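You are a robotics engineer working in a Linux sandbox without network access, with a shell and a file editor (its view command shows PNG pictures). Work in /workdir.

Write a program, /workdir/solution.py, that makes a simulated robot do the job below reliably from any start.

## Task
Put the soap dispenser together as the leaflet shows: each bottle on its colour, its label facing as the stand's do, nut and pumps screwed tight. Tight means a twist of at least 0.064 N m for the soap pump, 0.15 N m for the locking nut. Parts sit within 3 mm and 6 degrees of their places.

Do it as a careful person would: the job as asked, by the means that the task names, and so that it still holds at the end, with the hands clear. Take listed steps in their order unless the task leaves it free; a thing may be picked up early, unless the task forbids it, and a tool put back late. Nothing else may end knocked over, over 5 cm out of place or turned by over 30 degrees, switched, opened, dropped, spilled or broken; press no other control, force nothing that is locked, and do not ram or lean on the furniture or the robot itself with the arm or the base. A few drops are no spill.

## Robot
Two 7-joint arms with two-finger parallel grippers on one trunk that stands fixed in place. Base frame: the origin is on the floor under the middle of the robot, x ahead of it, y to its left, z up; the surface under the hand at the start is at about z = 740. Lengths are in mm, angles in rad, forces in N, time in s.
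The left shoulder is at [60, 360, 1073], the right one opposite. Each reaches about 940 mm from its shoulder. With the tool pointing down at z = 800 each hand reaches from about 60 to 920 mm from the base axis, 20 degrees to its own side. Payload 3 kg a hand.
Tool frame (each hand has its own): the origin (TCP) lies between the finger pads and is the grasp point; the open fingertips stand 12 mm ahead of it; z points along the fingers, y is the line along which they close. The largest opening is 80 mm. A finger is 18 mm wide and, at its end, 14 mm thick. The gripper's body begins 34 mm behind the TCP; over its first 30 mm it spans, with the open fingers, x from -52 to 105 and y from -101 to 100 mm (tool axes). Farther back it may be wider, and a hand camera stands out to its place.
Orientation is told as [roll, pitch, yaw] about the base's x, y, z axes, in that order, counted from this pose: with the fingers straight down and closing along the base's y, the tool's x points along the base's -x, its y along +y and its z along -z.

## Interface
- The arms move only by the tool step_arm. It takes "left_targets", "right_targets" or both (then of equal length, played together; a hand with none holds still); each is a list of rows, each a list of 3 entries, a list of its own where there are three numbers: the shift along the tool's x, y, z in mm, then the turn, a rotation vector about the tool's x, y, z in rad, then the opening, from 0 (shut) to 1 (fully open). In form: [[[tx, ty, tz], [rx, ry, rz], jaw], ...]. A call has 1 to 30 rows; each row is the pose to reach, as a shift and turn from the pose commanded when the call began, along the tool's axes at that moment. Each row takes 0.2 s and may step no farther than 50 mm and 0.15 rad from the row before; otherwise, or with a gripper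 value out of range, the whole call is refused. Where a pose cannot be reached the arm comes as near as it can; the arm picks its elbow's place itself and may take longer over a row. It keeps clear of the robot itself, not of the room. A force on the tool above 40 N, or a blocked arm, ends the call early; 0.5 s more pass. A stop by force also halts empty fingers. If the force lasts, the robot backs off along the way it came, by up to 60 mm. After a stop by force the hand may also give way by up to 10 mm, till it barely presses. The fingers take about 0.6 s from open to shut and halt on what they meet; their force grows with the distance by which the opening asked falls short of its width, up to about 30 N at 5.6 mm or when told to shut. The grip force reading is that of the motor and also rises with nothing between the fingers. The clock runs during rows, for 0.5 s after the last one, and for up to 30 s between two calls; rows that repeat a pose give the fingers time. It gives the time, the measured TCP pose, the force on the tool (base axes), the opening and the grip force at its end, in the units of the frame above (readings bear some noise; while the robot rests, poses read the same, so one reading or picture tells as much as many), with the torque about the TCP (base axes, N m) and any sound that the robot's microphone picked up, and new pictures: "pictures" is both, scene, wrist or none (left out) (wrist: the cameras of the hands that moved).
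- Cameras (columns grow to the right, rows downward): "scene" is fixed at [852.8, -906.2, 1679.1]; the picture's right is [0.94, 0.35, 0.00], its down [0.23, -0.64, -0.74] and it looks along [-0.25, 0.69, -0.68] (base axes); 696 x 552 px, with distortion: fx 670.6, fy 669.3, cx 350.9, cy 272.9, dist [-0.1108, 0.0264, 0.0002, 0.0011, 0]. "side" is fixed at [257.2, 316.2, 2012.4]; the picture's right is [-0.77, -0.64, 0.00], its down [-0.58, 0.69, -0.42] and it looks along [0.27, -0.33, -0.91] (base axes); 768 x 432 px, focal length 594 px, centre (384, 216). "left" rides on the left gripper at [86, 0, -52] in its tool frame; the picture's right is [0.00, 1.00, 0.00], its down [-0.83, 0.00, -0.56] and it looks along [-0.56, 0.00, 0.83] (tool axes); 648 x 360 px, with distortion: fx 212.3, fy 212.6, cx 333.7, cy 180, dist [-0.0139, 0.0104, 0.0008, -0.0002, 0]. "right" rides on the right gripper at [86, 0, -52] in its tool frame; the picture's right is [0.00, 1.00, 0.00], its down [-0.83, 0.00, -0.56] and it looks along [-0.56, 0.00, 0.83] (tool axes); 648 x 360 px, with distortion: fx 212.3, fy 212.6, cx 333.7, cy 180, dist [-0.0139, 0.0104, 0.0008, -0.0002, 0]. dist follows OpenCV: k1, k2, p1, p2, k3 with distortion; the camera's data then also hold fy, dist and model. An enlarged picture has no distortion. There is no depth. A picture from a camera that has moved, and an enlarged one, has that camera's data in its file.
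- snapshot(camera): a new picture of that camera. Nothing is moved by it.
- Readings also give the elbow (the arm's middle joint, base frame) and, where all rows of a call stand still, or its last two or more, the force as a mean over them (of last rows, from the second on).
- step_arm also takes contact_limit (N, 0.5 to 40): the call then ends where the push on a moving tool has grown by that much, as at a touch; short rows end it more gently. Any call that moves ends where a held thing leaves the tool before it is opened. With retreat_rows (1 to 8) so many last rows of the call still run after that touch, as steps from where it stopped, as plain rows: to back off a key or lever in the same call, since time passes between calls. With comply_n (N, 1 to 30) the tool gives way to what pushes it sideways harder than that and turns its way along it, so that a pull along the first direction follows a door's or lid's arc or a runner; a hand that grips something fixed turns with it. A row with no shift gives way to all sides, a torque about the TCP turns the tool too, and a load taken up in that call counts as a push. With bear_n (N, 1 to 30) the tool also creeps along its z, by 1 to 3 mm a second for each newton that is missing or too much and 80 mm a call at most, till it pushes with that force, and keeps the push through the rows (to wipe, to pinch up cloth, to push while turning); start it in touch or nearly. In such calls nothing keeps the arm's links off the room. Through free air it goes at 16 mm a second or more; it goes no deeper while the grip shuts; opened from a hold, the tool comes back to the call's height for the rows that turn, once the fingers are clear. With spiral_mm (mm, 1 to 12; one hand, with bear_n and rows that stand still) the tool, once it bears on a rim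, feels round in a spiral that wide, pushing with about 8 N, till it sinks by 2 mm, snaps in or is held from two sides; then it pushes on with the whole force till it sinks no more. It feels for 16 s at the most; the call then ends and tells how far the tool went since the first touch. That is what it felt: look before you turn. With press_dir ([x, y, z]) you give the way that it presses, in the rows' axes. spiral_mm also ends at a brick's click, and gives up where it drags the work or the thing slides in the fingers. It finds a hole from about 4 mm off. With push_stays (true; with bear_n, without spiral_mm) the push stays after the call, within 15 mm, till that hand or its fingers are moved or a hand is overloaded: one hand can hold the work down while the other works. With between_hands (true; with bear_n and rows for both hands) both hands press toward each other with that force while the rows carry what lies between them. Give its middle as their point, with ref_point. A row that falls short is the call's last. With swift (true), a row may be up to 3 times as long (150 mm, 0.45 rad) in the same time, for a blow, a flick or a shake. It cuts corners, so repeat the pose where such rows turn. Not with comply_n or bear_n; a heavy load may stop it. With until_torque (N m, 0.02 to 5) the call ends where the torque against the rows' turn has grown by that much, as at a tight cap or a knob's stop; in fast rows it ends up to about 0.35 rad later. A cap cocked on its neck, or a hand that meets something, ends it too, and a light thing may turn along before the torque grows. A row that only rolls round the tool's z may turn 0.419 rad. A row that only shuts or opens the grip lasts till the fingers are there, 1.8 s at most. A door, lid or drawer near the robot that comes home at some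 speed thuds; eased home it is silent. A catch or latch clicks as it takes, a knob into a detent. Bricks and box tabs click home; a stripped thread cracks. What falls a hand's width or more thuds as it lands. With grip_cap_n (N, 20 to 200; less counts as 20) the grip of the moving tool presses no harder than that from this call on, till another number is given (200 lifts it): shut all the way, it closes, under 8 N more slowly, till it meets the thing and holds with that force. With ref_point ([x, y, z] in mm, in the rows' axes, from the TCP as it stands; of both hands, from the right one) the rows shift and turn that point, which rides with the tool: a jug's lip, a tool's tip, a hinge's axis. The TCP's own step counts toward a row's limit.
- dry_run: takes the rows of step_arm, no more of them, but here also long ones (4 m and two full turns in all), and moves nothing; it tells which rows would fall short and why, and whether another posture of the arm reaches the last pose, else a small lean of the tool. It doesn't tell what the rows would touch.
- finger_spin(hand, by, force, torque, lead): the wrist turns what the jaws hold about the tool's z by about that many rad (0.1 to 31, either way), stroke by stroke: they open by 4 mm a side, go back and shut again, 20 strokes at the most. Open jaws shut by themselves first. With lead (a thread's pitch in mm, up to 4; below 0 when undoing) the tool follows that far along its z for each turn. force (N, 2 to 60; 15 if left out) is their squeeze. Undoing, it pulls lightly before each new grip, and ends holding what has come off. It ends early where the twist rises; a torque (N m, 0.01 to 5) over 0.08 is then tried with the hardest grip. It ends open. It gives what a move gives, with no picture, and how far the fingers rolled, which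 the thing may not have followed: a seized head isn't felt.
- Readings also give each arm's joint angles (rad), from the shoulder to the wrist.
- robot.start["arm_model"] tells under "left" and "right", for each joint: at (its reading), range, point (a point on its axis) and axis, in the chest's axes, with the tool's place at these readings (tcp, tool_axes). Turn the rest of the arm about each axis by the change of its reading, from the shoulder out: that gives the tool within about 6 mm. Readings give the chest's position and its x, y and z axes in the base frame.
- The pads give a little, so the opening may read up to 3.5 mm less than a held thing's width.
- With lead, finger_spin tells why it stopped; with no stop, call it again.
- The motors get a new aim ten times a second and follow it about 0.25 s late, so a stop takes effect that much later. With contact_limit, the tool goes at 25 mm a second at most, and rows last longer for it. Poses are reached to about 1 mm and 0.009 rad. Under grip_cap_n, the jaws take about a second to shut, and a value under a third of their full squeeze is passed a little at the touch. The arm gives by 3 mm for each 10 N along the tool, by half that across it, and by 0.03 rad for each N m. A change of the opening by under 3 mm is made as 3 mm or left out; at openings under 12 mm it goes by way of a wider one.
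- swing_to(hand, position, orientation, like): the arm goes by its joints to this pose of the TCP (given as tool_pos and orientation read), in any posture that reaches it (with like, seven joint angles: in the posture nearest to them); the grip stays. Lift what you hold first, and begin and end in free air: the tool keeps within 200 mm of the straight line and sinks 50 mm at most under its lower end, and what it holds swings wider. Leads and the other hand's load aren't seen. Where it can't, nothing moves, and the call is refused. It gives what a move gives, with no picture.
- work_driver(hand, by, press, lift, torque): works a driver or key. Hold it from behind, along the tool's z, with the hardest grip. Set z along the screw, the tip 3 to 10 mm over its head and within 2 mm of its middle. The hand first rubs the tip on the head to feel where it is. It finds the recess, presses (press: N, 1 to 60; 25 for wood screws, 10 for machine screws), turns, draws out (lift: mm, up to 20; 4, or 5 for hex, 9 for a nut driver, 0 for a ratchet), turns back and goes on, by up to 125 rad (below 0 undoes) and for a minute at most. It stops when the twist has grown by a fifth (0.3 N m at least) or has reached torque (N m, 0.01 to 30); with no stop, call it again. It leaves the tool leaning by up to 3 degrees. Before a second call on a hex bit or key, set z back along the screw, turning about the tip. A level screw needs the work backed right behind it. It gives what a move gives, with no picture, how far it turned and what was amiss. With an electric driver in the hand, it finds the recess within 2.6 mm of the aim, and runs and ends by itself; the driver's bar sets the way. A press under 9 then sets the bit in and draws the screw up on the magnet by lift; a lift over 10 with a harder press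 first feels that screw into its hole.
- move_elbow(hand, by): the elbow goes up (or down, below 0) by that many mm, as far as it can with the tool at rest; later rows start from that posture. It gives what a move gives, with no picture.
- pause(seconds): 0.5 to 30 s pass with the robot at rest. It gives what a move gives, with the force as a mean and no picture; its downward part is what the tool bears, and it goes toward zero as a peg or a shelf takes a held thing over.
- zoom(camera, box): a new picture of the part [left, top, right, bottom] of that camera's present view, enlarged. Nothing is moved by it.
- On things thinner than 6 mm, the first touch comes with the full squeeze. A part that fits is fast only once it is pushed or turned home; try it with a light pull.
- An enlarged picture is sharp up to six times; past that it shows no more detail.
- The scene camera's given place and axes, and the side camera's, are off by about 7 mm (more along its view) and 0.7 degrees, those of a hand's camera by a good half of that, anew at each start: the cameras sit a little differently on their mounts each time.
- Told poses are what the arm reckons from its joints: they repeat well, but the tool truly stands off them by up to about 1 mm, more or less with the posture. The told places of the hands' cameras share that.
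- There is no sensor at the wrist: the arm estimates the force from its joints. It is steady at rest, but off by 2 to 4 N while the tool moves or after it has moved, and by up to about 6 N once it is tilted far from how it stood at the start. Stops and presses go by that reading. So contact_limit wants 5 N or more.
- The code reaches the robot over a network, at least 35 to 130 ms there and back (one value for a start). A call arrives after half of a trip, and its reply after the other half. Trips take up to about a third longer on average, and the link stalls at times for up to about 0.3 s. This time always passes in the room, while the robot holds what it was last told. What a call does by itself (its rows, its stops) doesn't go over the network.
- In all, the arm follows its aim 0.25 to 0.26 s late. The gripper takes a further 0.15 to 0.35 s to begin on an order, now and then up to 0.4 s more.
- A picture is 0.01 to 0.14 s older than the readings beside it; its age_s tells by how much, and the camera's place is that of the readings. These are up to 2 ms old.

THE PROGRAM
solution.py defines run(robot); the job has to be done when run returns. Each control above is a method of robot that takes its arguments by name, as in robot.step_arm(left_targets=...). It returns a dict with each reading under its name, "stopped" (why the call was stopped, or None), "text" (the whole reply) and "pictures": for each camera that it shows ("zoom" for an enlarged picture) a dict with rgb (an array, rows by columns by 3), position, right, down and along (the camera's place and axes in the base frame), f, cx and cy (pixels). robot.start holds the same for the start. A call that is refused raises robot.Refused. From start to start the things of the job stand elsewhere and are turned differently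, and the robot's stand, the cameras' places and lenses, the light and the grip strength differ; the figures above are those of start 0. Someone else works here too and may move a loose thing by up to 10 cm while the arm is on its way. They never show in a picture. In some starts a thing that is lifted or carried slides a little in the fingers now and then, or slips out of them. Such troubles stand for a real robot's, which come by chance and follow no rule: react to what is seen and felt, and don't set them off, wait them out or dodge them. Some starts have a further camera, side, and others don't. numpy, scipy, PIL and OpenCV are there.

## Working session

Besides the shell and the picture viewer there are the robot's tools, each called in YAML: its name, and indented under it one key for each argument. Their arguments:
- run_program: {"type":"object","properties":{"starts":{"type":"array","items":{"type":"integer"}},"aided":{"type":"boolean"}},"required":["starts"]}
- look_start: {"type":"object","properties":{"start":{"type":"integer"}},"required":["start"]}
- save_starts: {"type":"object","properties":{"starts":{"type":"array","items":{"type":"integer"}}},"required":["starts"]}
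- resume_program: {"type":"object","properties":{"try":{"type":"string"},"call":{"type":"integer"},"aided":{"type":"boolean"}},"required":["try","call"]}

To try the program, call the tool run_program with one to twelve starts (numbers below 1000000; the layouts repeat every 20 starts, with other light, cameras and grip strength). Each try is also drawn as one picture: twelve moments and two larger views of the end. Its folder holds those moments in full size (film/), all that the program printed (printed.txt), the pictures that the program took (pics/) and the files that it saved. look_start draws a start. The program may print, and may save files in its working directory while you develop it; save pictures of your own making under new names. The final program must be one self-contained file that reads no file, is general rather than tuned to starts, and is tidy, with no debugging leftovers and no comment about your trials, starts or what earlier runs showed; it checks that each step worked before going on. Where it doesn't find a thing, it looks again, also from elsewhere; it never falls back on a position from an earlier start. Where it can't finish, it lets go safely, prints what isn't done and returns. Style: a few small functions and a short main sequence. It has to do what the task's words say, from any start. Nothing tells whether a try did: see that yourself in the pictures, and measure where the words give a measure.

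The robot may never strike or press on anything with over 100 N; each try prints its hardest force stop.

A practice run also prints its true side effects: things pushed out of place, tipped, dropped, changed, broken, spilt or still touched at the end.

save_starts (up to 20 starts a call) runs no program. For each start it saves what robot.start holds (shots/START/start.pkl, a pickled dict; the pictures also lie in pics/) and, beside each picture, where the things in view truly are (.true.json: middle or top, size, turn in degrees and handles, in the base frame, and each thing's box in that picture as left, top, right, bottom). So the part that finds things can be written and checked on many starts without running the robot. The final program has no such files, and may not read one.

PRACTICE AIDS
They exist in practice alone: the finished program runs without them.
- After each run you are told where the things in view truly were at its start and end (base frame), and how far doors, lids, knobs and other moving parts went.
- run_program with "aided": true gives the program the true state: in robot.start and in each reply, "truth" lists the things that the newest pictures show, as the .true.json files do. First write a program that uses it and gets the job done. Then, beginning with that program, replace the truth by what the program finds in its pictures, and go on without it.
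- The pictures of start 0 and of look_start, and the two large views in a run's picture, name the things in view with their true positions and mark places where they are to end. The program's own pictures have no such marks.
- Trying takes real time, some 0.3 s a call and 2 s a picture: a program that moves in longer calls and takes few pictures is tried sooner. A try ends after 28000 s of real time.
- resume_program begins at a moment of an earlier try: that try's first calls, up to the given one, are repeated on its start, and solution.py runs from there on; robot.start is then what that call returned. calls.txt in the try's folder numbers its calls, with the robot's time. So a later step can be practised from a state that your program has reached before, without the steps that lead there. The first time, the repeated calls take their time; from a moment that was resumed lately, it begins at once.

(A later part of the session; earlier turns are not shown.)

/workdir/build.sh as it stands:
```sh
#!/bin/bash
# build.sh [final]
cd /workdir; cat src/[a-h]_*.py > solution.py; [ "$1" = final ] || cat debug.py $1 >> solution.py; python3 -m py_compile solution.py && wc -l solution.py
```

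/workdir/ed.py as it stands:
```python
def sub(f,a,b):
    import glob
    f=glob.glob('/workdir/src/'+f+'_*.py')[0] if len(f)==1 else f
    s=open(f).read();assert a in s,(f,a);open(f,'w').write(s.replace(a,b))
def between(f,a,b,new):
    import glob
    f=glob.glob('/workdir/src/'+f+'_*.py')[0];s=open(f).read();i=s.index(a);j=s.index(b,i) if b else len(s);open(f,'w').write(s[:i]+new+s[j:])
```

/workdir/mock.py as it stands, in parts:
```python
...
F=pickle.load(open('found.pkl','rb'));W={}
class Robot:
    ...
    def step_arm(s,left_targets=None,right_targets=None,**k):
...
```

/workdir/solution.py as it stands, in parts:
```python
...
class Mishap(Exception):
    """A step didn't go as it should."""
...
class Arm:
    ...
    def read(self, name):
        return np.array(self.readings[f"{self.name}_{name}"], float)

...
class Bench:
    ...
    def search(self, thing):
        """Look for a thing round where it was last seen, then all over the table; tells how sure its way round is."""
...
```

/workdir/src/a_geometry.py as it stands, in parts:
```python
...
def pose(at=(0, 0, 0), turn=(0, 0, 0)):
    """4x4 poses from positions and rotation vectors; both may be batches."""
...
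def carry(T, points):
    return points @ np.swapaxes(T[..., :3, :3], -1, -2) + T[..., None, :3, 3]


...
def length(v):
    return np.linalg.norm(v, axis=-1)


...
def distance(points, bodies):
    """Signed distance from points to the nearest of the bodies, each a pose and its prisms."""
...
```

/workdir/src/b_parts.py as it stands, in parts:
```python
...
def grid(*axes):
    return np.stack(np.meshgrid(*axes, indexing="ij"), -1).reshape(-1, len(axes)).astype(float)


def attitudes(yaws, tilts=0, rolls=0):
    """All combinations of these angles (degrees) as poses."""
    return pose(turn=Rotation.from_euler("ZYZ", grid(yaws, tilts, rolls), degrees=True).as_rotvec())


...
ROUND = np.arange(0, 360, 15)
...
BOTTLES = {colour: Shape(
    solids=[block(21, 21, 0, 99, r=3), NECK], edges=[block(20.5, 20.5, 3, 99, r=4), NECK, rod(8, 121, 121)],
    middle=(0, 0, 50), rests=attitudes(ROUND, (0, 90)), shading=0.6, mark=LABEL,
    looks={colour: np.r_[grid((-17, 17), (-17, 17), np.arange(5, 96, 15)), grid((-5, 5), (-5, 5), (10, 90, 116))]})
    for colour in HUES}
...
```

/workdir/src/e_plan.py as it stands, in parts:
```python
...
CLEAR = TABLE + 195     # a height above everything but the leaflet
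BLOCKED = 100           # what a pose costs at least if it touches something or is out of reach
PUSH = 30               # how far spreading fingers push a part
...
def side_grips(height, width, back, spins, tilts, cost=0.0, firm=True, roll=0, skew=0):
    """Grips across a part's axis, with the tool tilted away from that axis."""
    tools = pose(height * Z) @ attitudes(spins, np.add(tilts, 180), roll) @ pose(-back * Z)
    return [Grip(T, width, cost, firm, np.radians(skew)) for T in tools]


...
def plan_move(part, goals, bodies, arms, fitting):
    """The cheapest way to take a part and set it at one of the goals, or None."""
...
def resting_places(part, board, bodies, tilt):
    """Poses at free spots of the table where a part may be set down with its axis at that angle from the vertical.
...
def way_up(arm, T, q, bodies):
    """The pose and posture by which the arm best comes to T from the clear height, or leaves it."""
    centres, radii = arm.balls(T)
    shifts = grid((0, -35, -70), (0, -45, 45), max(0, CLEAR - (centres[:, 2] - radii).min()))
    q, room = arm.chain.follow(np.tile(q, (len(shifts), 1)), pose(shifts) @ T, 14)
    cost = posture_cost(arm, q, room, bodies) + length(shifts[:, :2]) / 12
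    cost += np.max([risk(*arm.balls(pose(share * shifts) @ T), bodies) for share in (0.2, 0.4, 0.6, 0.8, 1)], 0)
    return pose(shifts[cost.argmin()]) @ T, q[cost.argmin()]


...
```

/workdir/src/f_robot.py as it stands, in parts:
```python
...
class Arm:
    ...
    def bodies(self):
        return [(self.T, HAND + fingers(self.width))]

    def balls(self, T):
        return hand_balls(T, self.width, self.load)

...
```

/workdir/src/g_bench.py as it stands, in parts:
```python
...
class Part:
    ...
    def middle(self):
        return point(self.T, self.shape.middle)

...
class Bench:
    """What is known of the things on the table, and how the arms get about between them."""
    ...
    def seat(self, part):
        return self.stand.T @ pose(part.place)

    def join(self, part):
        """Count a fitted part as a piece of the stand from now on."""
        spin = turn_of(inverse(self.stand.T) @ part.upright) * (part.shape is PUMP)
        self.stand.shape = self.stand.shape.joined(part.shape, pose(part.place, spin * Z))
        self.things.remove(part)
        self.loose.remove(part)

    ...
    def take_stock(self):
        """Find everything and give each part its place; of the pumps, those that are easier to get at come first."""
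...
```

run_program:
  starts: [144,145,146,147,148,149,150,151,152,153]

```text
start 144: the program ran to its end; ended at 730 s after 522 calls; force stops 0; side effects: none; picture: runs/051_start144/film.png
truly, at the start (base frame, mm): yellow dispenser bottle middle [659.0, 220.0, 811.0], turned 171.0 degrees; blue dispenser bottle middle [657.0, 152.0, 811.0], turned -110.0 degrees; green dispenser bottle middle [748.0, 226.0, 811.0], turned -83.0 degrees; locking bar middle [535.0, -40.0, 758.0], turned -90.0 degrees; soap pump middle [482.0, -263.0, 764.0], turned 99.0 degrees; soap pump middle [696.0, -211.0, 764.0], turned 89.0 degrees; soap pump middle [725.0, -323.0, 754.0], turned 39.0 degrees; locking nut middle [642.0, -323.0, 759.0], turned -112.0 degrees; dispenser stand middle [655.0, -40.0, 813.0], turned -90.0 degrees; dispenser work board middle [625.0, -40.0, 784.0], turned -90.0 degrees; soap dispenser leaflet middle [895.0, -27.0, 873.0], turned -90.0 degrees
truly, at the end (base frame, mm): yellow dispenser bottle middle [655.0, 22.0, 821.0], turned -92.0 degrees; blue dispenser bottle middle [654.0, -40.0, 821.0], turned -92.0 degrees; green dispenser bottle middle [654.0, -102.0, 821.0], turned -92.0 degrees; locking bar middle [654.0, -39.0, 857.0], turned -90.0 degrees; soap pump middle [651.0, 22.0, 850.0], turned -89.0 degrees; soap pump middle [651.0, -102.0, 850.0], turned -92.0 degrees; soap pump middle [651.0, -40.0, 850.0], turned -88.0 degrees; locking nut middle [654.0, -158.0, 873.0], turned -112.0 degrees
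truly, parts that move: iron heat dial turns from 0 (shut) to 270 (open) degrees: 0 at the start, 0 to 0 on the way, 0 at the end
The dispenser is assembled.

start 145: the program ran to its end; ended at 702 s after 497 calls; force stops 0; side effects: none; picture: runs/051_start145/film.png
truly, at the start (base frame, mm): yellow dispenser bottle middle [670.0, 379.0, 761.0], turned 103.0 degrees; blue dispenser bottle middle [521.0, 288.0, 811.0], turned 83.0 degrees; green dispenser bottle middle [651.0, 294.0, 811.0], turned -17.0 degrees; locking bar middle [513.0, -20.0, 758.0], turned -70.0 degrees; soap pump middle [617.0, -266.0, 764.0], turned -112.0 degrees; soap pump middle [493.0, -247.0, 764.0], turned 157.0 degrees; soap pump middle [787.0, -284.0, 753.0], turned -47.0 degrees; locking nut middle [460.0, -187.0, 748.0], turned -168.0 degrees; dispenser work board middle [625.0, 10.0, 784.0], turned -90.0 degrees; dispenser stand middle [655.0, 10.0, 813.0], turned -90.0 degrees; soap dispenser leaflet middle [903.0, -13.0, 873.0], turned -90.0 degrees
truly, at the end (base frame, mm): yellow dispenser bottle middle [654.0, 71.0, 821.0], turned -92.0 degrees; blue dispenser bottle middle [654.0, 9.0, 821.0], turned -92.0 degrees; green dispenser bottle middle [654.0, -53.0, 821.0], turned -92.0 degrees; locking bar middle [654.0, 9.0, 857.0], turned -90.0 degrees; soap pump middle [651.0, -53.0, 850.0], turned -94.0 degrees; soap pump middle [651.0, 71.0, 850.0], turned -89.0 degrees; soap pump middle [651.0, 9.0, 850.0], turned -88.0 degrees; locking nut middle [654.0, -109.0, 873.0], turned -161.0 degrees
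The dispenser is assembled.

start 146: the program ran to its end; ended at 723 s after 495 calls; force stops 0; side effects: none; picture: runs/051_start146/film.png
truly, at the start (base frame, mm): yellow dispenser bottle middle [486.0, 229.0, 811.0], turned -170.0 degrees; blue dispenser bottle middle [382.0, 57.0, 761.0], turned 66.0 degrees; green dispenser bottle middle [753.0, 211.0, 811.0], turned -145.0 degrees; locking bar middle [535.0, 10.0, 758.0], turned -90.0 degrees; soap pump middle [724.0, -148.0, 764.0], turned 108.0 degrees; soap pump middle [575.0, -227.0, 812.0], turned -157.0 degrees; soap pump middle [464.0, -258.0, 764.0], turned 127.0 degrees; locking nut middle [464.0, -96.0, 754.0], turned -171.0 degrees; dispenser work board middle [625.0, 10.0, 784.0], turned -90.0 degrees; dispenser stand middle [655.0, 10.0, 813.0], turned -90.0 degrees; soap dispenser leaflet middle [895.0, 10.0, 873.0], turned -90.0 degrees
truly, at the end (base frame, mm): yellow dispenser bottle middle [655.0, 72.0, 821.0], turned -92.0 degrees; blue dispenser bottle middle [655.0, 9.0, 821.0], turned -91.0 degrees; green dispenser bottle middle [653.0, -53.0, 821.0], turned -93.0 degrees; locking bar middle [655.0, 9.0, 857.0], turned -90.0 degrees; soap pump middle [650.0, -53.0, 850.0], turned -93.0 degrees; soap pump middle [651.0, 10.0, 850.0], turned -91.0 degrees; soap pump middle [651.0, 72.0, 850.0], turned -94.0 degrees; locking nut middle [653.0, -109.0, 873.0], turned -170.0 degrees
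truly, parts that move: iron heat dial turns from 0 (shut) to 270 (open) degrees: 0 at the start, 0 to 0 on the way, 0 at the end
The dispenser is assembled.

start 147: the program ran to its end; ended at 1110 s after 890 calls; force stops 0; side effects: none; picture: runs/051_start147/film.png
truly, at the start (base frame, mm): yellow dispenser bottle middle [638.0, 361.0, 811.0], turned 51.0 degrees; blue dispenser bottle middle [815.0, 396.0, 811.0], turned -38.0 degrees; green dispenser bottle middle [526.0, 337.0, 811.0], turned 47.0 degrees; locking bar middle [585.0, 110.0, 758.0], turned -90.0 degrees; soap pump middle [772.0, -81.0, 812.0], turned 166.0 degrees; soap pump middle [489.0, 3.0, 752.0], turned 157.0 degrees; soap pump middle [747.0, -171.0, 764.0], turned -103.0 degrees; locking nut middle [790.0, 13.0, 759.0], turned -172.0 degrees; dispenser work board middle [675.0, 110.0, 784.0], turned -90.0 degrees; dispenser stand middle [705.0, 110.0, 813.0], turned -90.0 degrees
truly, at the end (base frame, mm): yellow dispenser bottle middle [705.0, 172.0, 821.0], turned -90.0 degrees; blue dispenser bottle middle [1000.0, 339.0, 761.0], turned 180.0 degrees; green dispenser bottle middle [526.0, 337.0, 811.0], turned 47.0 degrees; locking bar middle [585.0, 110.0, 758.0], turned -90.0 degrees; soap pump middle [766.0, -28.0, 764.0], turned 179.0 degrees; soap pump middle [489.0, 3.0, 752.0], turned 157.0 degrees; soap pump middle [747.0, -171.0, 764.0], turned -103.0 degrees; locking nut middle [646.0, -330.0, 748.0], turned -142.0 degrees
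truly, parts that move: iron heat dial turns from 0 (shut) to 270 (open) degrees: 0 at the start, 0 to 0 on the way, 0 at the end
Stopped at the blue bottle: the hand can't get at the blue bottle. Not fitted: blue bottle, green bottle, locking bar, locking nut, pump, pump, pump.

start 148: the program ran to its end; ended at 825 s after 599 calls; force stops 0; side effects: none; picture: runs/051_start148/film.png
truly, at the start (base frame, mm): yellow dispenser bottle middle [561.0, 248.0, 811.0], turned -1.0 degrees; blue dispenser bottle middle [671.0, 241.0, 811.0], turned 94.0 degrees; green dispenser bottle middle [521.0, 180.0, 811.0], turned 112.0 degrees; locking bar middle [506.0, -82.0, 758.0], turned 116.0 degrees; soap pump middle [812.0, -142.0, 754.0], turned 57.0 degrees; soap pump middle [581.0, -328.0, 764.0], turned 110.0 degrees; soap pump middle [629.0, -238.0, 812.0], turned 11.0 degrees; locking nut middle [788.0, -283.0, 748.0], turned 49.0 degrees; dispenser work board middle [625.0, -40.0, 784.0], turned -90.0 degrees; dispenser stand middle [655.0, -40.0, 813.0], turned -90.0 degrees
truly, at the end (base frame, mm): yellow dispenser bottle middle [655.0, 21.0, 821.0], turned -92.0 degrees; blue dispenser bottle middle [654.0, -41.0, 821.0], turned -92.0 degrees; green dispenser bottle middle [654.0, -103.0, 821.0], turned -92.0 degrees; locking bar middle [654.0, -40.0, 857.0], turned 90.0 degrees; soap pump middle [651.0, -103.0, 850.0], turned -86.0 degrees; soap pump middle [651.0, -41.0, 850.0], turned -89.0 degrees; soap pump middle [651.0, 22.0, 850.0], turned -96.0 degrees; locking nut middle [654.0, -159.0, 873.0], turned 23.0 degrees
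truly, parts that move: iron heat dial turns from 0 (shut) to 270 (open) degrees: 0 at the start, 0 to 0 on the way, 0 at the end
The dispenser is assembled.

start 149: the program ran to its end; ended at 881 s after 572 calls; force stops 0; side effects: none; picture: runs/051_start149/film.png
truly, at the start (base frame, mm): yellow dispenser bottle middle [388.0, 152.0, 761.0], turned 104.0 degrees; blue dispenser bottle middle [670.0, 309.0, 811.0], turned 50.0 degrees; green dispenser bottle middle [697.0, 239.0, 811.0], turned -30.0 degrees; locking bar middle [535.0, 60.0, 758.0], turned -90.0 degrees; soap pump middle [657.0, -334.0, 753.0], turned -105.0 degrees; soap pump middle [569.0, -330.0, 753.0], turned -112.0 degrees; soap pump middle [780.0, 121.0, 756.0], turned 7.0 degrees; locking nut middle [464.0, -166.0, 752.0], turned -84.0 degrees; dispenser work board middle [625.0, 60.0, 784.0], turned -90.0 degrees; dispenser stand middle [655.0, 60.0, 813.0], turned -90.0 degrees; soap dispenser leaflet middle [895.0, 60.0, 873.0], turned -90.0 degrees
truly, at the end (base frame, mm): yellow dispenser bottle middle [654.0, 122.0, 821.0], turned -92.0 degrees; blue dispenser bottle middle [654.0, 60.0, 821.0], turned -93.0 degrees; green dispenser bottle middle [653.0, -2.0, 821.0], turned -93.0 degrees; locking bar middle [653.0, 59.0, 857.0], turned -91.0 degrees; soap pump middle [650.0, 59.0, 850.0], turned -79.0 degrees; soap pump middle [657.0, 119.0, 850.0], turned 45.0 degrees; soap pump middle [649.0, -2.0, 850.0], turned -92.0 degrees; locking nut middle [652.0, -58.0, 873.0], turned -30.0 degrees
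truly, parts that move: iron heat dial turns from 0 (shut) to 270 (open) degrees: 0 at the start, 0 to 0 on the way, 0 at the end
The dispenser is assembled.

start 150: the program ran to its end; ended at 745 s after 507 calls; force stops 0; side effects: none; picture: runs/051_start150/film.png
truly, at the start (base frame, mm): yellow dispenser bottle middle [506.0, 333.0, 811.0], turned -121.0 degrees; blue dispenser bottle middle [661.0, 337.0, 811.0], turned -161.0 degrees; green dispenser bottle middle [737.0, 321.0, 811.0], turned -154.0 degrees; locking bar middle [513.0, 106.0, 758.0], turned 75.0 degrees; soap pump middle [764.0, -231.0, 756.0], turned 94.0 degrees; soap pump middle [612.0, -215.0, 764.0], turned -110.0 degrees; soap pump middle [695.0, -197.0, 764.0], turned 77.0 degrees; locking nut middle [464.0, -140.0, 754.0], turned 136.0 degrees; dispenser stand middle [655.0, 60.0, 813.0], turned -90.0 degrees; dispenser work board middle [625.0, 60.0, 784.0], turned -90.0 degrees
truly, at the end (base frame, mm): yellow dispenser bottle middle [655.0, 122.0, 821.0], turned -92.0 degrees; blue dispenser bottle middle [654.0, 60.0, 821.0], turned -92.0 degrees; green dispenser bottle middle [654.0, -2.0, 821.0], turned -92.0 degrees; locking bar middle [654.0, 61.0, 857.0], turned 90.0 degrees; soap pump middle [651.0, -3.0, 850.0], turned -80.0 degrees; soap pump middle [651.0, 122.0, 850.0], turned -91.0 degrees; soap pump middle [651.0, 60.0, 850.0], turned -91.0 degrees; locking nut middle [654.0, -58.0, 873.0], turned 149.0 degrees
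The dispenser is assembled.

start 151: the program ran to its end; ended at 779 s after 538 calls; force stops 0; side effects: none; picture: runs/051_start151/film.png
truly, at the start (base frame, mm): yellow dispenser bottle middle [592.0, 375.0, 811.0], turned -6.0 degrees; blue dispenser bottle middle [750.0, 497.0, 761.0], turned 139.0 degrees; green dispenser bottle middle [751.0, 237.0, 811.0], turned -96.0 degrees; locking bar middle [505.0, 136.0, 758.0], turned -113.0 degrees; soap pump middle [484.0, -29.0, 764.0], turned 44.0 degrees; soap pump middle [753.0, 59.0, 764.0], turned 163.0 degrees; soap pump middle [757.0, -80.0, 774.0], turned -4.0 degrees; locking nut middle [665.0, -149.0, 759.0], turned -154.0 degrees; dispenser work board middle [625.0, 110.0, 784.0], turned -90.0 degrees; soap dispenser leaflet middle [904.0, 45.0, 873.0], turned -90.0 degrees; dispenser stand middle [655.0, 110.0, 813.0], turned -90.0 degrees
truly, at the end (base frame, mm): yellow dispenser bottle middle [655.0, 171.0, 821.0], turned -92.0 degrees; blue dispenser bottle middle [655.0, 109.0, 821.0], turned -92.0 degrees; green dispenser bottle middle [655.0, 47.0, 821.0], turned -92.0 degrees; locking bar middle [655.0, 110.0, 857.0], turned -90.0 degrees; soap pump middle [651.0, 172.0, 850.0], turned -94.0 degrees; soap pump middle [651.0, 110.0, 850.0], turned -92.0 degrees; soap pump middle [651.0, 47.0, 850.0], turned -90.0 degrees; locking nut middle [655.0, -9.0, 873.0], turned -113.0 degrees
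truly, parts that move: iron heat dial turns from 0 (shut) to 270 (open) degrees: 0 at the start, 0 to 0 on the way, 0 at the end
The dispenser is assembled.

start 152: the program ran to its end; ended at 790 s after 566 calls; force stops 0; side effects: none; picture: runs/051_start152/film.png
truly, at the start (base frame, mm): yellow dispenser bottle middle [534.0, 193.0, 811.0], turned -152.0 degrees; blue dispenser bottle middle [810.0, 17.0, 811.0], turned 99.0 degrees; green dispenser bottle middle [680.0, 235.0, 811.0], turned -169.0 degrees; locking bar middle [585.0, -40.0, 758.0], turned -90.0 degrees; soap pump middle [534.0, -292.0, 764.0], turned 173.0 degrees; soap pump middle [710.0, -228.0, 766.0], turned 104.0 degrees; soap pump middle [637.0, -317.0, 764.0], turned -118.0 degrees; locking nut middle [703.0, -303.0, 759.0], turned -149.0 degrees; dispenser work board middle [675.0, -40.0, 784.0], turned -90.0 degrees; dispenser stand middle [705.0, -40.0, 813.0], turned -90.0 degrees
truly, at the end (base frame, mm): yellow dispenser bottle middle [705.0, 22.0, 821.0], turned -92.0 degrees; blue dispenser bottle middle [705.0, -40.0, 821.0], turned -92.0 degrees; green dispenser bottle middle [704.0, -102.0, 821.0], turned -92.0 degrees; locking bar middle [704.0, -39.0, 857.0], turned -90.0 degrees; soap pump middle [701.0, 22.0, 850.0], turned -93.0 degrees; soap pump middle [701.0, -102.0, 850.0], turned -92.0 degrees; soap pump middle [701.0, -40.0, 850.0], turned -88.0 degrees; locking nut middle [704.0, -158.0, 873.0], turned -162.0 degrees
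The dispenser is assembled.

start 153: the program ran to its end; ended at 733 s after 476 calls; force stops 0; side effects: none; picture: runs/051_start153/film.png
truly, at the start (base frame, mm): yellow dispenser bottle middle [555.0, 425.0, 761.0], turned 65.0 degrees; blue dispenser bottle middle [521.0, 274.0, 811.0], turned 163.0 degrees; green dispenser bottle middle [753.0, 300.0, 811.0], turned 16.0 degrees; locking bar middle [535.0, 60.0, 758.0], turned -90.0 degrees; soap pump middle [874.0, -282.0, 753.0], turned -60.0 degrees; soap pump middle [459.0, 56.0, 752.0], turned -168.0 degrees; soap pump middle [515.0, -271.0, 753.0], turned 68.0 degrees; locking nut middle [459.0, -54.0, 748.0], turned -95.0 degrees; dispenser stand middle [655.0, 60.0, 813.0], turned -90.0 degrees; dispenser work board middle [625.0, 60.0, 784.0], turned -90.0 degrees; soap dispenser leaflet middle [895.0, 60.0, 873.0], turned -90.0 degrees
truly, at the end (base frame, mm): yellow dispenser bottle middle [655.0, 121.0, 821.0], turned -92.0 degrees; blue dispenser bottle middle [654.0, 59.0, 821.0], turned -92.0 degrees; green dispenser bottle middle [654.0, -3.0, 821.0], turned -92.0 degrees; locking bar middle [655.0, 60.0, 857.0], turned -90.0 degrees; soap pump middle [651.0, 121.0, 850.0], turned -84.0 degrees; soap pump middle [650.0, -3.0, 850.0], turned -91.0 degrees; soap pump middle [651.0, 60.0, 850.0], turned -95.0 degrees; locking nut middle [654.0, -59.0, 873.0], turned -73.0 degrees
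truly, parts that move: iron heat dial turns from 0 (shut) to 270 (open) degrees: 0 at the start, 0 to 0 on the way, 0 at the end
The dispenser is assembled.
```

```bash
cd /workdir; cat cl.py; python3 cl.py 051_start147 | cut -c1-900; python3 cl.py 051_start149 | cut -c1-900
```

```text
import sys
o='';last=-99
for l in open(f'/workdir/runs/{sys.argv[1]}/calls.txt'):
    w=l.split()
    if int(w[0])%25==0: o+=f' [{w[0]}@{float(w[1]):.0f}]'
    o+={'swing_to':'S','zoom':'.','step_arm':'-','finger_spin':'F'}.get(w[3],'?')
    if len(w)>4: o+='('+' '.join(w[4:])+')'
print(o)
SS.S......S......S...... [25@17]S......S..SSS......S..... [50@32].S......S......S..-S.-.-- [75@76]----S.-.-----.-.-SS.-.--- [100@112]---S..-..-----.-..S.-S.-. [125@141]---------S..S..S..S..S..- [150@199]S.-.------S.....S.....S.. [175@225]...S.....S.SSS.....S..... [200@247]S.....S.....S.S..S..S..S. [225@268].-SSSS.-.------S.....S... [250@317]..S.....S.....S.SSS.....S [275@338].....S.....S.....S.-SSSS. [300@380]-.------S.....S.....S.... [325@401].S.....S.SSS.....S.....S. [350@422]....S.....S.-SSS.-.------ [375@474]S.....S.....S.....S.....S [400@488].SSS.....S.....S.....S... [425@507]..S.-SSSS.-.------S.....S [450@558].....S.....S.....S.SSS... [475@577]..S.....S.....S.....S.SSS [500@624].....S.....S.....S.....S. [525@641]SSS.....S.....S.....S.... [550@657].S.SSS.....S.....S.....S. [575@704]....S.SSS.....S.....S.... [600@723].S.....S.SSS.....S.....S. [625@770]....S.....S.SSS.....S.... [650@7
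SS.S......S......S...... [25@19]S......S..SS......S...... [50@37]S......S......S..-SSSS.-. [75@80]------S.-.-----.-.-SSS.-. [100@122]------S..-..--..----.-..S [125@172].-SSS.-.------S..-..----- [150@208].-..S.-S.-.------S..-..-- [175@238]---.-..S.-S.-.------S..-. [200@265].-----.-..-S.-.------S.-. [225@298]-----.-.-S.-.------SSS..- [250@329]..--..----SSS.-.-----.-.S [275@378]..S..S..S..S..SSS..S..S.. [300@411]S..S..-SSS.-.------SS..-. [325@445].-----.-..-S.-.---------- [350@490]--------------------F-F-- [375@591]--.-..-S.-.------S..-..-- [400@622]---.-..-S.-.------------- [425@667]--------------.-..-SS.-.- [450@696]-----S..-..-----.-..-SSS. [475@729]-.----------------------- [500@776]-.-..-SSS.-.------SSS..-. [525@807].-----.-..-SS.-.--------- [550@849]-----------------.-..SS
```

View /workdir/runs/051_start147/film.png

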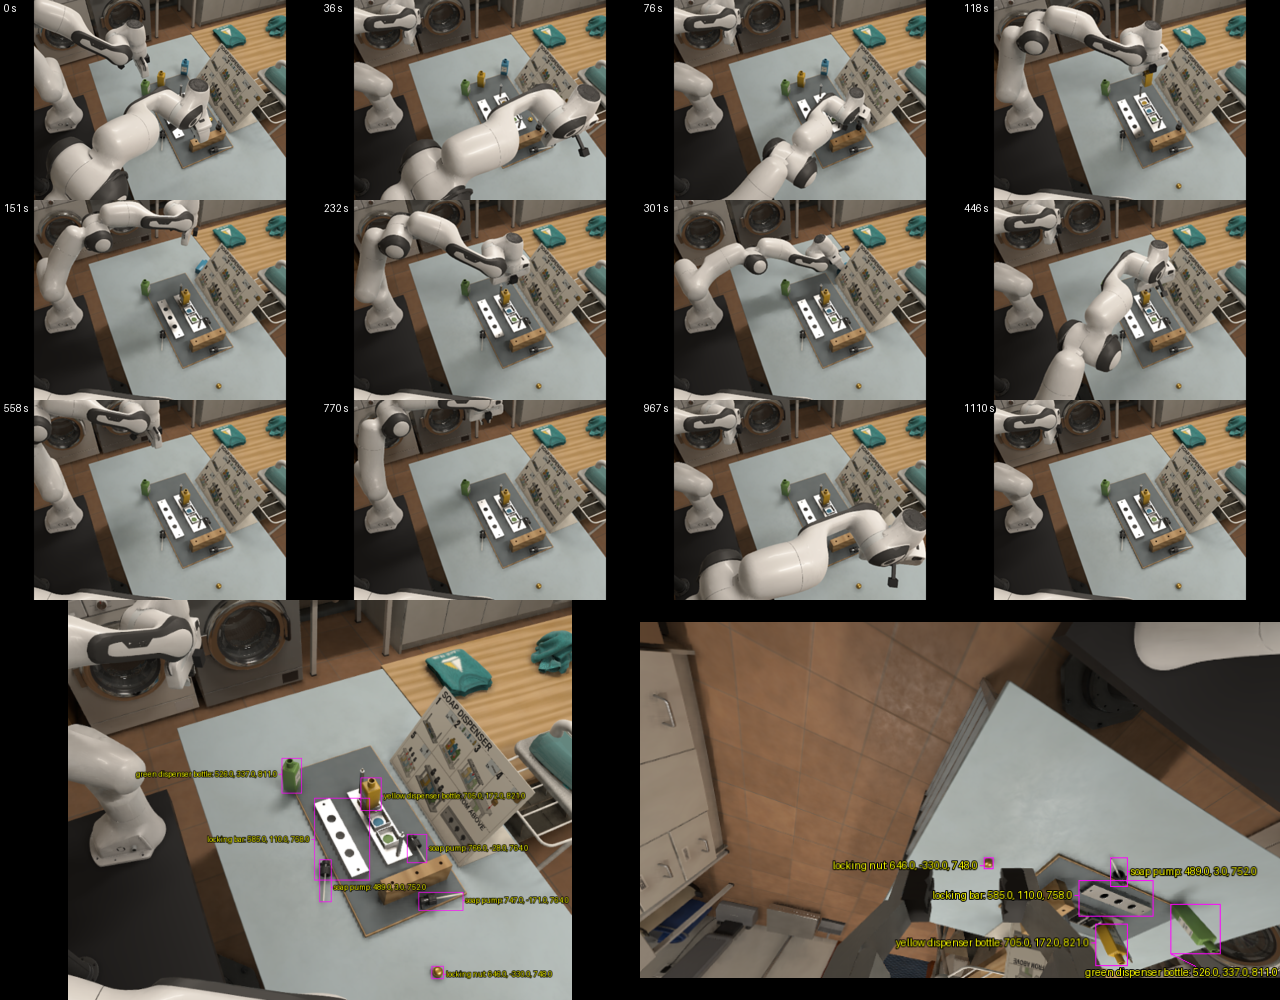

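View /workdir/runs/051_start149/film.png

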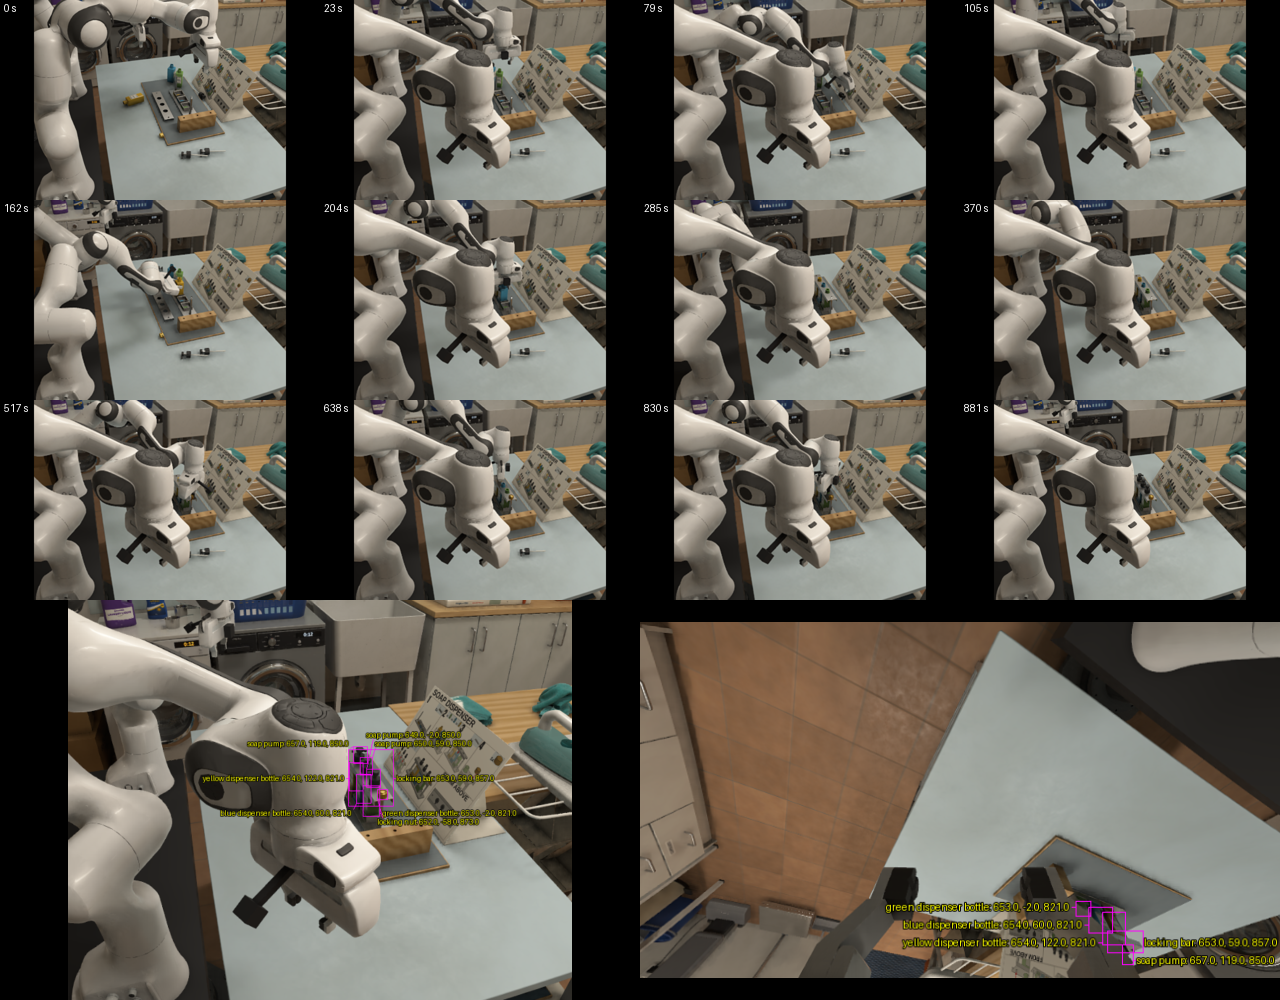

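```bash
cd /workdir && cat > res.py <<'E'

_run2 = run
def run(robot):
    robot.start['pictures'] = {n: robot.snapshot(camera=n)['pictures'][n] for n in ('left', 'right')}
    robot.start.update({k: v for k, v in robot.step_arm(left_targets=[[[0,0,0],[0,0,0],1]], right_targets=[[[0,0,0],[0,0,0],1]]).items() if k != 'pictures'})
    _run2(robot)
_persist = persist
def persist(name, tries, step, *a):
    if name == 'green bottle' and step is install: raise Mishap('enough')
    return _persist(name, min(tries, 5), step, *a)
E
./build.sh res.py; sed -n 128,152p runs/051_start147/calls.txt | tr '\n' ';'
```

```text
1784 solution.py
128 145.8 s step_arm;129 147.0 s step_arm;130 148.8 s step_arm;131 149.7 s step_arm;132 151.3 s step_arm;133 152.5 s step_arm;134 155.5 s swing_to;135 155.7 s zoom;136 155.8 s zoom;137 158.6 s swing_to;138 158.7 s zoom;139 158.8 s zoom;140 161.3 s swing_to;141 161.4 s zoom;142 161.5 s zoom;143 163.9 s swing_to;144 164.0 s zoom;145 164.1 s zoom;146 171.4 s swing_to;147 171.5 s zoom;148 171.7 s zoom;149 191.2 s step_arm;150 198.7 s swing_to;151 198.8 s zoom;152 202.1 s step_arm;
```

resume_program:
  try: "051_start147"
  call: 134

```text
start 147: the program ran to its end; ended at 981 s after 692 calls; force stops 0; side effects: none; picture: runs/052_start147/film.png
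truly, at the start (base frame, mm): yellow dispenser bottle middle [638.0, 361.0, 811.0], turned 51.0 degrees; blue dispenser bottle middle [815.0, 396.0, 811.0], turned -38.0 degrees; green dispenser bottle middle [526.0, 337.0, 811.0], turned 47.0 degrees; locking bar middle [585.0, 110.0, 758.0], turned -90.0 degrees; soap pump middle [772.0, -81.0, 812.0], turned 166.0 degrees; soap pump middle [489.0, 3.0, 752.0], turned 157.0 degrees; soap pump middle [747.0, -171.0, 764.0], turned -103.0 degrees; locking nut middle [790.0, 13.0, 759.0], turned -172.0 degrees; dispenser work board middle [675.0, 110.0, 784.0], turned -90.0 degrees; dispenser stand middle [705.0, 110.0, 813.0], turned -90.0 degrees
truly, at the end (base frame, mm): yellow dispenser bottle middle [705.0, 172.0, 821.0], turned -90.0 degrees; blue dispenser bottle middle [996.0, 331.0, 761.0], turned 179.0 degrees; green dispenser bottle middle [526.0, 337.0, 811.0], turned 47.0 degrees; locking bar middle [585.0, 110.0, 758.0], turned -90.0 degrees; soap pump middle [766.0, -28.0, 764.0], turned 179.0 degrees; soap pump middle [489.0, 3.0, 752.0], turned 157.0 degrees; soap pump middle [747.0, -171.0, 764.0], turned -103.0 degrees; locking nut middle [646.0, -330.0, 748.0], turned -142.0 degrees
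truly, parts that move: iron heat dial turns from 0 (shut) to 270 (open) degrees: 0 at the start, 0 to 0 on the way, 0 at the end
Stopped at the blue bottle: the hand can't get at the blue bottle. Not fitted: blue bottle, green bottle, locking bar, locking nut, pump, pump, pump.
t 981.2 calls 689 mishaps 7
```

```bash
cd /workdir && grep -v "^[0-9]*  \. " runs/052_start147/log.txt | tr -s ' ' | grep -v "orient\|pads" | cut -c1-170 | head -60
```

```text
197 calibrate [705. 110.8 750.6] tilt0 yaw-0 d[ 2.9 -1.4 -0. ] r[-0. 0. 0.] 0.68 [array([-3.2, 0.6, -5.8]), array([ 1.4, 1.1, -1.4])] 10
197 calibrate [704.9 110.7 750.6] tilt0 yaw-0 d[-0. -0.1 -0. ] r[-0. 0. -0.] 0.68 [array([-2.8, 0. , -5.9]), array([ 2. , -1.1, -0.9])] 10
197 spot leaflet True 0.49 [854.1 111. 755.6] tilt30 yaw-0 cpu 1.3
197 spot locking bar True 0.54 [571.9 110.8 765.7] tilt0 yaw180 cpu 2.2
197 spot yellow bottle True 0.47 [705.3 172.2 811.3] tilt0 yaw-0 cpu 1.2
197 spot blue bottle True 0.37 [937.2 391.4 762.6] tilt89 yaw-3 cpu 0.8
197 spot green bottle True 0.36 [526. 337.9 800.6] tilt0 yaw-134 cpu 1.1
197 spot locking nut True 0.49 [ 645.6 -328.4 747.7] tilt1 yaw0 cpu 1.7
197 spot pump True 0.56 [763.5 -0.6 765.7] tilt90 yaw-18 cpu 1.4
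197 spot pump True 0.55 [503.5 26.6 755.4] tilt88 yaw21 cpu 1.5
197 spot pump True 0.43 [ 721.1 -161.1 765.6] tilt90 yaw93 cpu 1.5
197 SEARCH blue bottle
256 spot blue bottle True 0.39 [937.6 391.4 762.2] tilt89 yaw-7 cpu 1.7
256 plan blue bottle stage 48 cpu 1.6 None
256 plan blue bottle stage 48 cpu 1.6 None
256 plan blue bottle push 0 cpu 14.3 left wP way[ 0. -30.] open9 cost 10.6 from [937.6 391.4 762.2] tilt89 yaw124
286 refit close_in blue bottle v [95] share 0.62 [937.3 391.4 762.6] tilt91 yaw124 d[-0.3 0. 0.4] r[-1.9 1.8 0.2] 
290 refit close_in blue bottle v [95, 96] share 0.49 [937.4 391.1 762.6] tilt92 yaw124 d[ 0. -0.3 0. ] r[ 0.8 1. -0.4] 
300 SEARCH blue bottle
341 spot blue bottle True 0.37 [940. 368.5 763.2] tilt88 yaw-10 cpu 1.8
341 plan blue bottle stage 48 cpu 1.8 None
341 plan blue bottle stage 48 cpu 1.7 None
341 plan blue bottle push 0 cpu 9.8 left wP way[ 0. -30.] open15 cost 12.2 from [940. 368.5 763.2] tilt88 yaw117
367 refit close_in blue bottle v [139] share 0.56 [941. 368.4 761.7] tilt90 yaw116 d[ 1. -0.1 -1.5] r[-2.3 1.3 -0.9] 
371 refit close_in blue bottle v [139, 140] share 0.54 [940.9 368.4 762.7] tilt92 yaw115 d[-0. 0. 1.] r[ 2.7 3.3 -0.9] 
381 SEARCH blue bottle
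420 spot blue bottle True 0.36 [942.2 350. 762.8] tilt88 yaw-17 cpu 1.7
420 plan blue bottle stage 48 cpu 1.7 None
420 plan blue bottle stage 48 cpu 1.7 None
420 plan blue bottle push 0 cpu 12.8 left wP way[ 26. -15.] open12 cost 21.0 from [942.2 350. 762.8] tilt88 yaw101
450 refit close_in blue bottle v [183] share 0.62 [941.3 349.4 762.2] tilt89 yaw100 d[-0.9 -0.6 -0.6] r[ 0.9 0.7 -1.2] 
454 refit close_in blue bottle v [183, 184] share 0.51 [941.9 349.7 762.2] tilt89 yaw100 d[ 0.6 0.3 -0. ] r[-0.4 0.1 -0.1] 
464 SEARCH blue bottle
503 spot blue bottle True 0.34 [956.5 332. 762.6] tilt88 yaw-38 cpu 1.6
503 plan blue bottle stage 48 cpu 1.5 None
503 plan blue bottle stage 48 cpu 1.5 None
503 plan blue bottle push 0 cpu 12.1 left wP way[ 26. -15.] open29 cost 25.8 from [956.5 332. 762.6] tilt88 yaw90
530 refit close_in blue bottle v [227] share 0.55 [955.1 334. 762.3] tilt89 yaw91 d[-1.4 2. -0.4] r[1.1 0.1 0.7] 
534 refit close_in blue bottle v [227, 228] share 0.64 [955.2 333.2 761.8] tilt89 yaw91 d[ 0.2 -0.8 -0.4] r[-0.4 0.6 -0.3] 
545 SEARCH blue bottle
584 spot blue bottle True 0.34 [970.7 331.4 762.5] tilt88 yaw-29 cpu 1.5
584 plan blue bottle stage 48 cpu 1.6 None
584 plan blue bottle stage 48 cpu 1.6 None
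584 plan blue bottle push 0 cpu 13.7 left wP way[30. 0.] open28 cost 21.5 from [970.7 331.4 762.5] tilt88 yaw90
613 refit close_in blue bottle v [271] share 0.51 [968.5 333.1 762.3] tilt89 yaw90 d[-2.2 1.7 -0.1] r[2.1 0.3 0.1] 
617 refit close_in blue bottle v [271, 272] share 0.54 [968.5 332.8 761.3] tilt90 yaw90 d[-0. -0.4 -1. ] r[-1.3 0.9 -0.5] 
627 MISHAP at the blue bottle: it takes too many moves
627 SEARCH blue bottle
666 spot blue bottle True 0.32 [984.1 332.5 762.4] tilt89 yaw-15 cpu 1.4
671 INSTALL yellow bottle True
671 plan blue bottle fit 1 cpu 0.2 None
671 plan blue bottle stage 48 cpu 1.5 None
671 plan blue bottle stage 48 cpu 1.5 None
671 plan blue bottle push 0 cpu 20.6 None
671 MISHAP the hand can't get at the blue bottle
671 SEARCH blue bottle
739 spot blue bottle True 0.33 [985. 332. 762.5] tilt88 yaw90 cpu 1.5
739 plan blue bottle fit 1 cpu 0.2 None
739 plan blue bottle stage 48 cpu 1.6 None
739 plan blue bottle stage 48 cpu 1.6 None
```

```bash
cd /workdir && ./build.sh final >/dev/null; cat stress.py; python3 - <<'E'
import glob,re,numpy as np
# where dropped bottles came to rest, relative to the hand at the drop
for f in sorted(glob.glob('/workdir/runs/0[2-4]*/log.txt')):
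    if f.split('/')[-2][:3] in('029','030','034','035'): continue
    L=open(f).read().split('\n')
    for i,l in enumerate(L):
        if 'left the tool' in l and ' . ' in l:
            at=np.array(re.search(r'\[([^\]]*)\]',l)[1].split(),float)
            for m in L[i:i+40]:
                if ' spot ' in m:
                    if 'bottle True' in m:
                        p=np.array(re.search(r'\[([^\]]*)\]',m)[1].split(),float);print(f.split('/')[-2][:3]+f.split('start')[1][:-8].rjust(4),at.round().astype(int),(p-at)[:2].round().astype(int),end=' | ')
                    break
E
```

```text
import mock,sys
from mock import *
def make(k,kind):
    rg=np.random.default_rng(k);L=F[k%20];W.update(o='',L=L,pics=0);r=Robot(k%20);b=Bench(r);b.take_stock()
    n={'n':4,'b':rg.integers(0,3),'p':rg.integers(5,8),'r':3}[kind]
    for p in b.loose[:n]: p.T=b.seat(p);b.join(p)
    p=b.loose[0];a,c=p.middle,b.seat(p)[:3,3]
    while 1:
        at=a+(c-a)*rg.random()+rg.normal(0,60,3)
        tilt={'n':rg.choice([0,90,180,180]),'b':rg.choice([0,90,90]),'p':rg.choice([90]),'r':0}[kind]
        T=pose(at)@attitudes(rg.uniform(0,360),tilt,rg.choice([0,90,180,270]) if kind!='p' else rg.uniform(-120,120))[0]@pose(np.negative(p.shape.middle))
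        H=carry(T,p.shape.hull);on=distance(H*(1,1,0)+745*Z,[(b.board,GROUND[1:])])
        if on.min()<1 and on.max()>0: continue
        T[2,3]+=(BOARD if on.max()<=0 else TABLE)-H[:,2].min()
        if distance(carry(T,balls(p.shape.solids)[:,:3]),b.bodies(p)[1:]).min()>4 and carry(T,p.shape.hull)[:,0].max()<b.leaflet.T[0,3] and distance(carry(T,p.shape.hull),b.bodies(p)[1:]).min()>1: break
    p.T=T;return b,p,tilt
def one(k):
    b,p,tilt=make(k,sys.argv[1]);o=f'{k} t{tilt} {(p.middle-b.board[:3,3]).round().astype(int).tolist()} x{b.board[0,3]:.0f}';mock.screw=lambda *a:True
    def step():
        if 'get at' in W['o']: raise Mishap('x')
        return install(b,p)
    try: persist(p.name,9,step);return None if len(W['o'])<45 and 'PUSH' not in W['o'] else o+W['o'].replace(' SEARCH','')
    except Mishap: return o+W['o'].replace(' SEARCH','?').split(' MISHAP')[0][:160]+' FAIL'
if __name__=='__main__':
    from multiprocessing import Pool
    K=range(int(sys.argv[2])) if len(sys.argv)==3 else map(int,sys.argv[3:])
    for o in Pool(2).map(one,K,1):
        if o: print(o)
021  25 [ 602  186 1047] [-73 -34] | 025  30 [662 336 891] [ 1 -2] | 027  32 [ 466  219 1030] [  29 -167] | 027  36 [ 515  272 1017] [ 74 -10] | 028  26 [485 229 891] [-84 -21] | 028  26 [ 516  407 1002] [ 35 -33] | 028  26 [637 407 882] [  0 -16] | 028  51 [593 376 891] [-1 -2] | 028  52 [ 467  219 1002] [-5 77] | 028  53 [ 521  274 1011] [-1  2] | 028  53 [ 741  220 1030] [-70  70] | 031  61 [ 681  288 1030] [-62  66] | 031  61 [ 415 -333  880] [-4 -8] | 031  61 [474 551 963] [-119  -22] | 031  64 [748 227 983] [ 0 -2] | 031  64 [747 226 892] [4 4] | 031  65 [ 651  294 1028] [ 0 -1] | 033  68 [521 180 889] [-1  3] | 033  74 [555 232 969] [-29 -63] | 033  75 [ 721  252 1030] [-65  32] | 033  75 [750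 147 891] [-3  0] | 033  75 [747 148 977] [ 1 -1] | 033  79 [ 612  239 1041] [-153   39] | 036  86 [ 453   75 1038] [-170  -35] | 036  88 [ 526  174 1029] [-99 -35] | 036  90 [505 334 890] [ 5 -3] | 037 100 [746 109 890] [1 1] | 037 101 [634 509 879] [-1  1] | 037  93 [522 274 897] [-1 -1] | 037  94 [ 645  179 1033] [29 92] | 037  94 [644 528 912] [  2 -15] | 037  94 [648 558 901] [  0 -44] | 037  94 [764 340 890] [90 43] | 037  96 [ 754  168 1035] [13 89] | 037  96 [878 290 821] [35 17] | 037  98 [ 646  163 1031] [-62 -41] | 037  98 [ 442 -196 1030] [-7 -2] | 045 128 [ 561  248 1012] [66 70] | 045 132 [ 538  162 1010] [-58 -67] | 045 133 [521 274 890] [1 0] | 046 101 [492 477 872] [-60  17] | 046 128 [ 542  151 1025] [-126   20] | 046 128 [417 257 866] [ 22 -41] | 046 128 [464 200 820] [-25  18] | 046 143 [479 166 890] [48 77] | 046 143 [530 274 919] [23 -3] | 
```

```bash
cd /workdir && cat > t54.py <<'E'
import mock
from mock import *
_g=mock.grips
def g2(shape,T):
    G=_g(shape,T)
    if shape in BOTTLES.values() and abs(T[2,2])<.5:
        G=G+[grip for height in (88,12) for skew in (-25,25) for grip in side_grips(height,56,0,ROUND[::6],np.outer((-1,1),(55,65,75,90,105,115,125)).ravel(),7,False,0,skew)]
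    return G
def make(k):
    rg=np.random.default_rng(k);W.update(o='',L=F[k%20 if k else 7],pics=0);b=Bench(Robot(k%20 if k else 7));b.take_stock();p=b.bottles[1]
    for o in (b.bottles[0],b.bottles[2]): o.T=b.seat(o);b.join(o)
    while 1:
        at=(rg.uniform(800,980),b.leaflet.T[1,3]+rg.uniform(130,340),761) if k else (937,391,761)
        T=pose(at)@attitudes(rg.uniform(0,360) if k else 34,90)[0]@pose(-50*Z);H=carry(T,balls(p.shape.solids)[:,:3])
        if distance(H,b.bodies(p)).min()>2.5 and (H[:,0].max()<b.leaflet.T[0,3] or H[:,1].min()>b.leaflet.T[1,3]+200): break
    p.T=T;return b,p
def job(k):
    b,p=make(k);r=[]
    for g in (_g,g2):
        mock.grips=g;m=plan_move(p,resting_places(p,b.board,b.bodies(p),np.pi/2),b.bodies(p),b.arms,False);r.append(bool(m))
        if m: break
    mock.grips=_g
    return k,round(p.middle[0]),round(p.middle[0]-b.leaflet.T[0,3]),round(p.middle[1]-b.leaflet.T[1,3]-211),r
if __name__=='__main__':
    from multiprocessing import Pool
    R=Pool(2).map(job,range(120),1);print(R[0])
    for lo in (800,845,890,935): 
        S=[r[-1] for r in R if lo<=r[1]<lo+45];print(lo,len(S),'plain',sum(s[0] for s in S),'skew',sum(s[-1] for s in S))
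    print([r[:4] for r in R if not r[-1][-1] and r[1]<925])
E
time python3 t54.py
```

```text
(0, 937, 89, 69, [False, False])
800 10 plain 10 skew 10
845 26 plain 23 skew 24
890 42 plain 16 skew 18
935 41 plain 8 skew 11
[(7, 913, 65, 107), (21, 918, 121, 11), (24, 891, 94, 37), (36, 918, 21, 115), (39, 920, 72, 80), (48, 870, 67, 44), (52, 911, 58, 40), (62, 910, 3, 76), (63, 901, 103, 127), (69, 898, 101, 11), (74, 920, 119, 38), (75, 923, 126, 115), (80, 907, 114, 42), (81, 910, 113, 12), (86, 912, 115, 101), (89, 904, 106, 81), (95, 897, 100, 111), (97, 924, 120, 117), (109, 898, 100, 96), (110, 869, 72, 50), (113, 910, 113, 16)]
real	2m46.861s
user	5m28.218s
sys	0m2.493s
```

```bash
cd /workdir && python3 - <<'E'
from ed import *
sub('e','''BLOCKED = 100  ''','''FAR = 740               # what falls from that height farther ahead than this may tumble out of reach
BLOCKED = 100  ''')
sub('e','shifts = grid((0, -35, -70), (0, -45, 45), max','shifts = grid((0, -35, -70, -105, -140), (0, -45, 45), max')
sub('e','''+ length(shifts[:, :2]) / 12
''','''+ length(shifts[:, :2]) / 12
    if arm.load:
        cost += (T[0, 3] + shifts[:, 0] - FAR).clip(0) / 6
''')
sub('e','for share in (0.2, 0.4, 0.6, 0.8, 1)], 0)','for share in np.linspace(0.125, 1, 8)], 0)')
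E
grep -n "^CLEAR\|^FAR\|^BLOCKED" src/e_plan.py; timeout 500 python3 mock.py > m.txt; grep -c . m.txt; grep "MISHAP\|SWING\|SHORT\|Stopped\|Traceback" m.txt | cut -c1-250; (python3 newlay.py 0 160 > /dev/null 2>&1 &) ; cat newlay.py | tail -12
```

```text
7:CLEAR = TABLE + 195     # a height above everything but the leaflet
8:FAR = 740               # what falls from that height farther ahead than this may tumble out of reach
9:BLOCKED = 100           # what a pose costs at least if it touches something or is out of reach
20
        def st(*a):
            if W['o'].count('get at')>n+2 and step is mock.install: raise Mishap('gave up')
            return step(*a)
        return _p(name,tries,st,*a)
    mock.persist=pers
    try: mock.run(r)
    except Exception: W['o']+=' FAIL '+traceback.format_exc()[-500:]
    open('newlay.txt','a').write(W['o']+'\n')
if __name__=='__main__':
    from multiprocessing import Pool
    open('newlay.txt','w')
    Pool(2).map(one,range(int(sys.argv[1]),int(sys.argv[2])) if sys.argv[1]!='-' else map(int,sys.argv[2:]),1)
```

```bash
cd /workdir && sleep 570; wc -l newlay.txt
```

```text
102 newlay.txt
```

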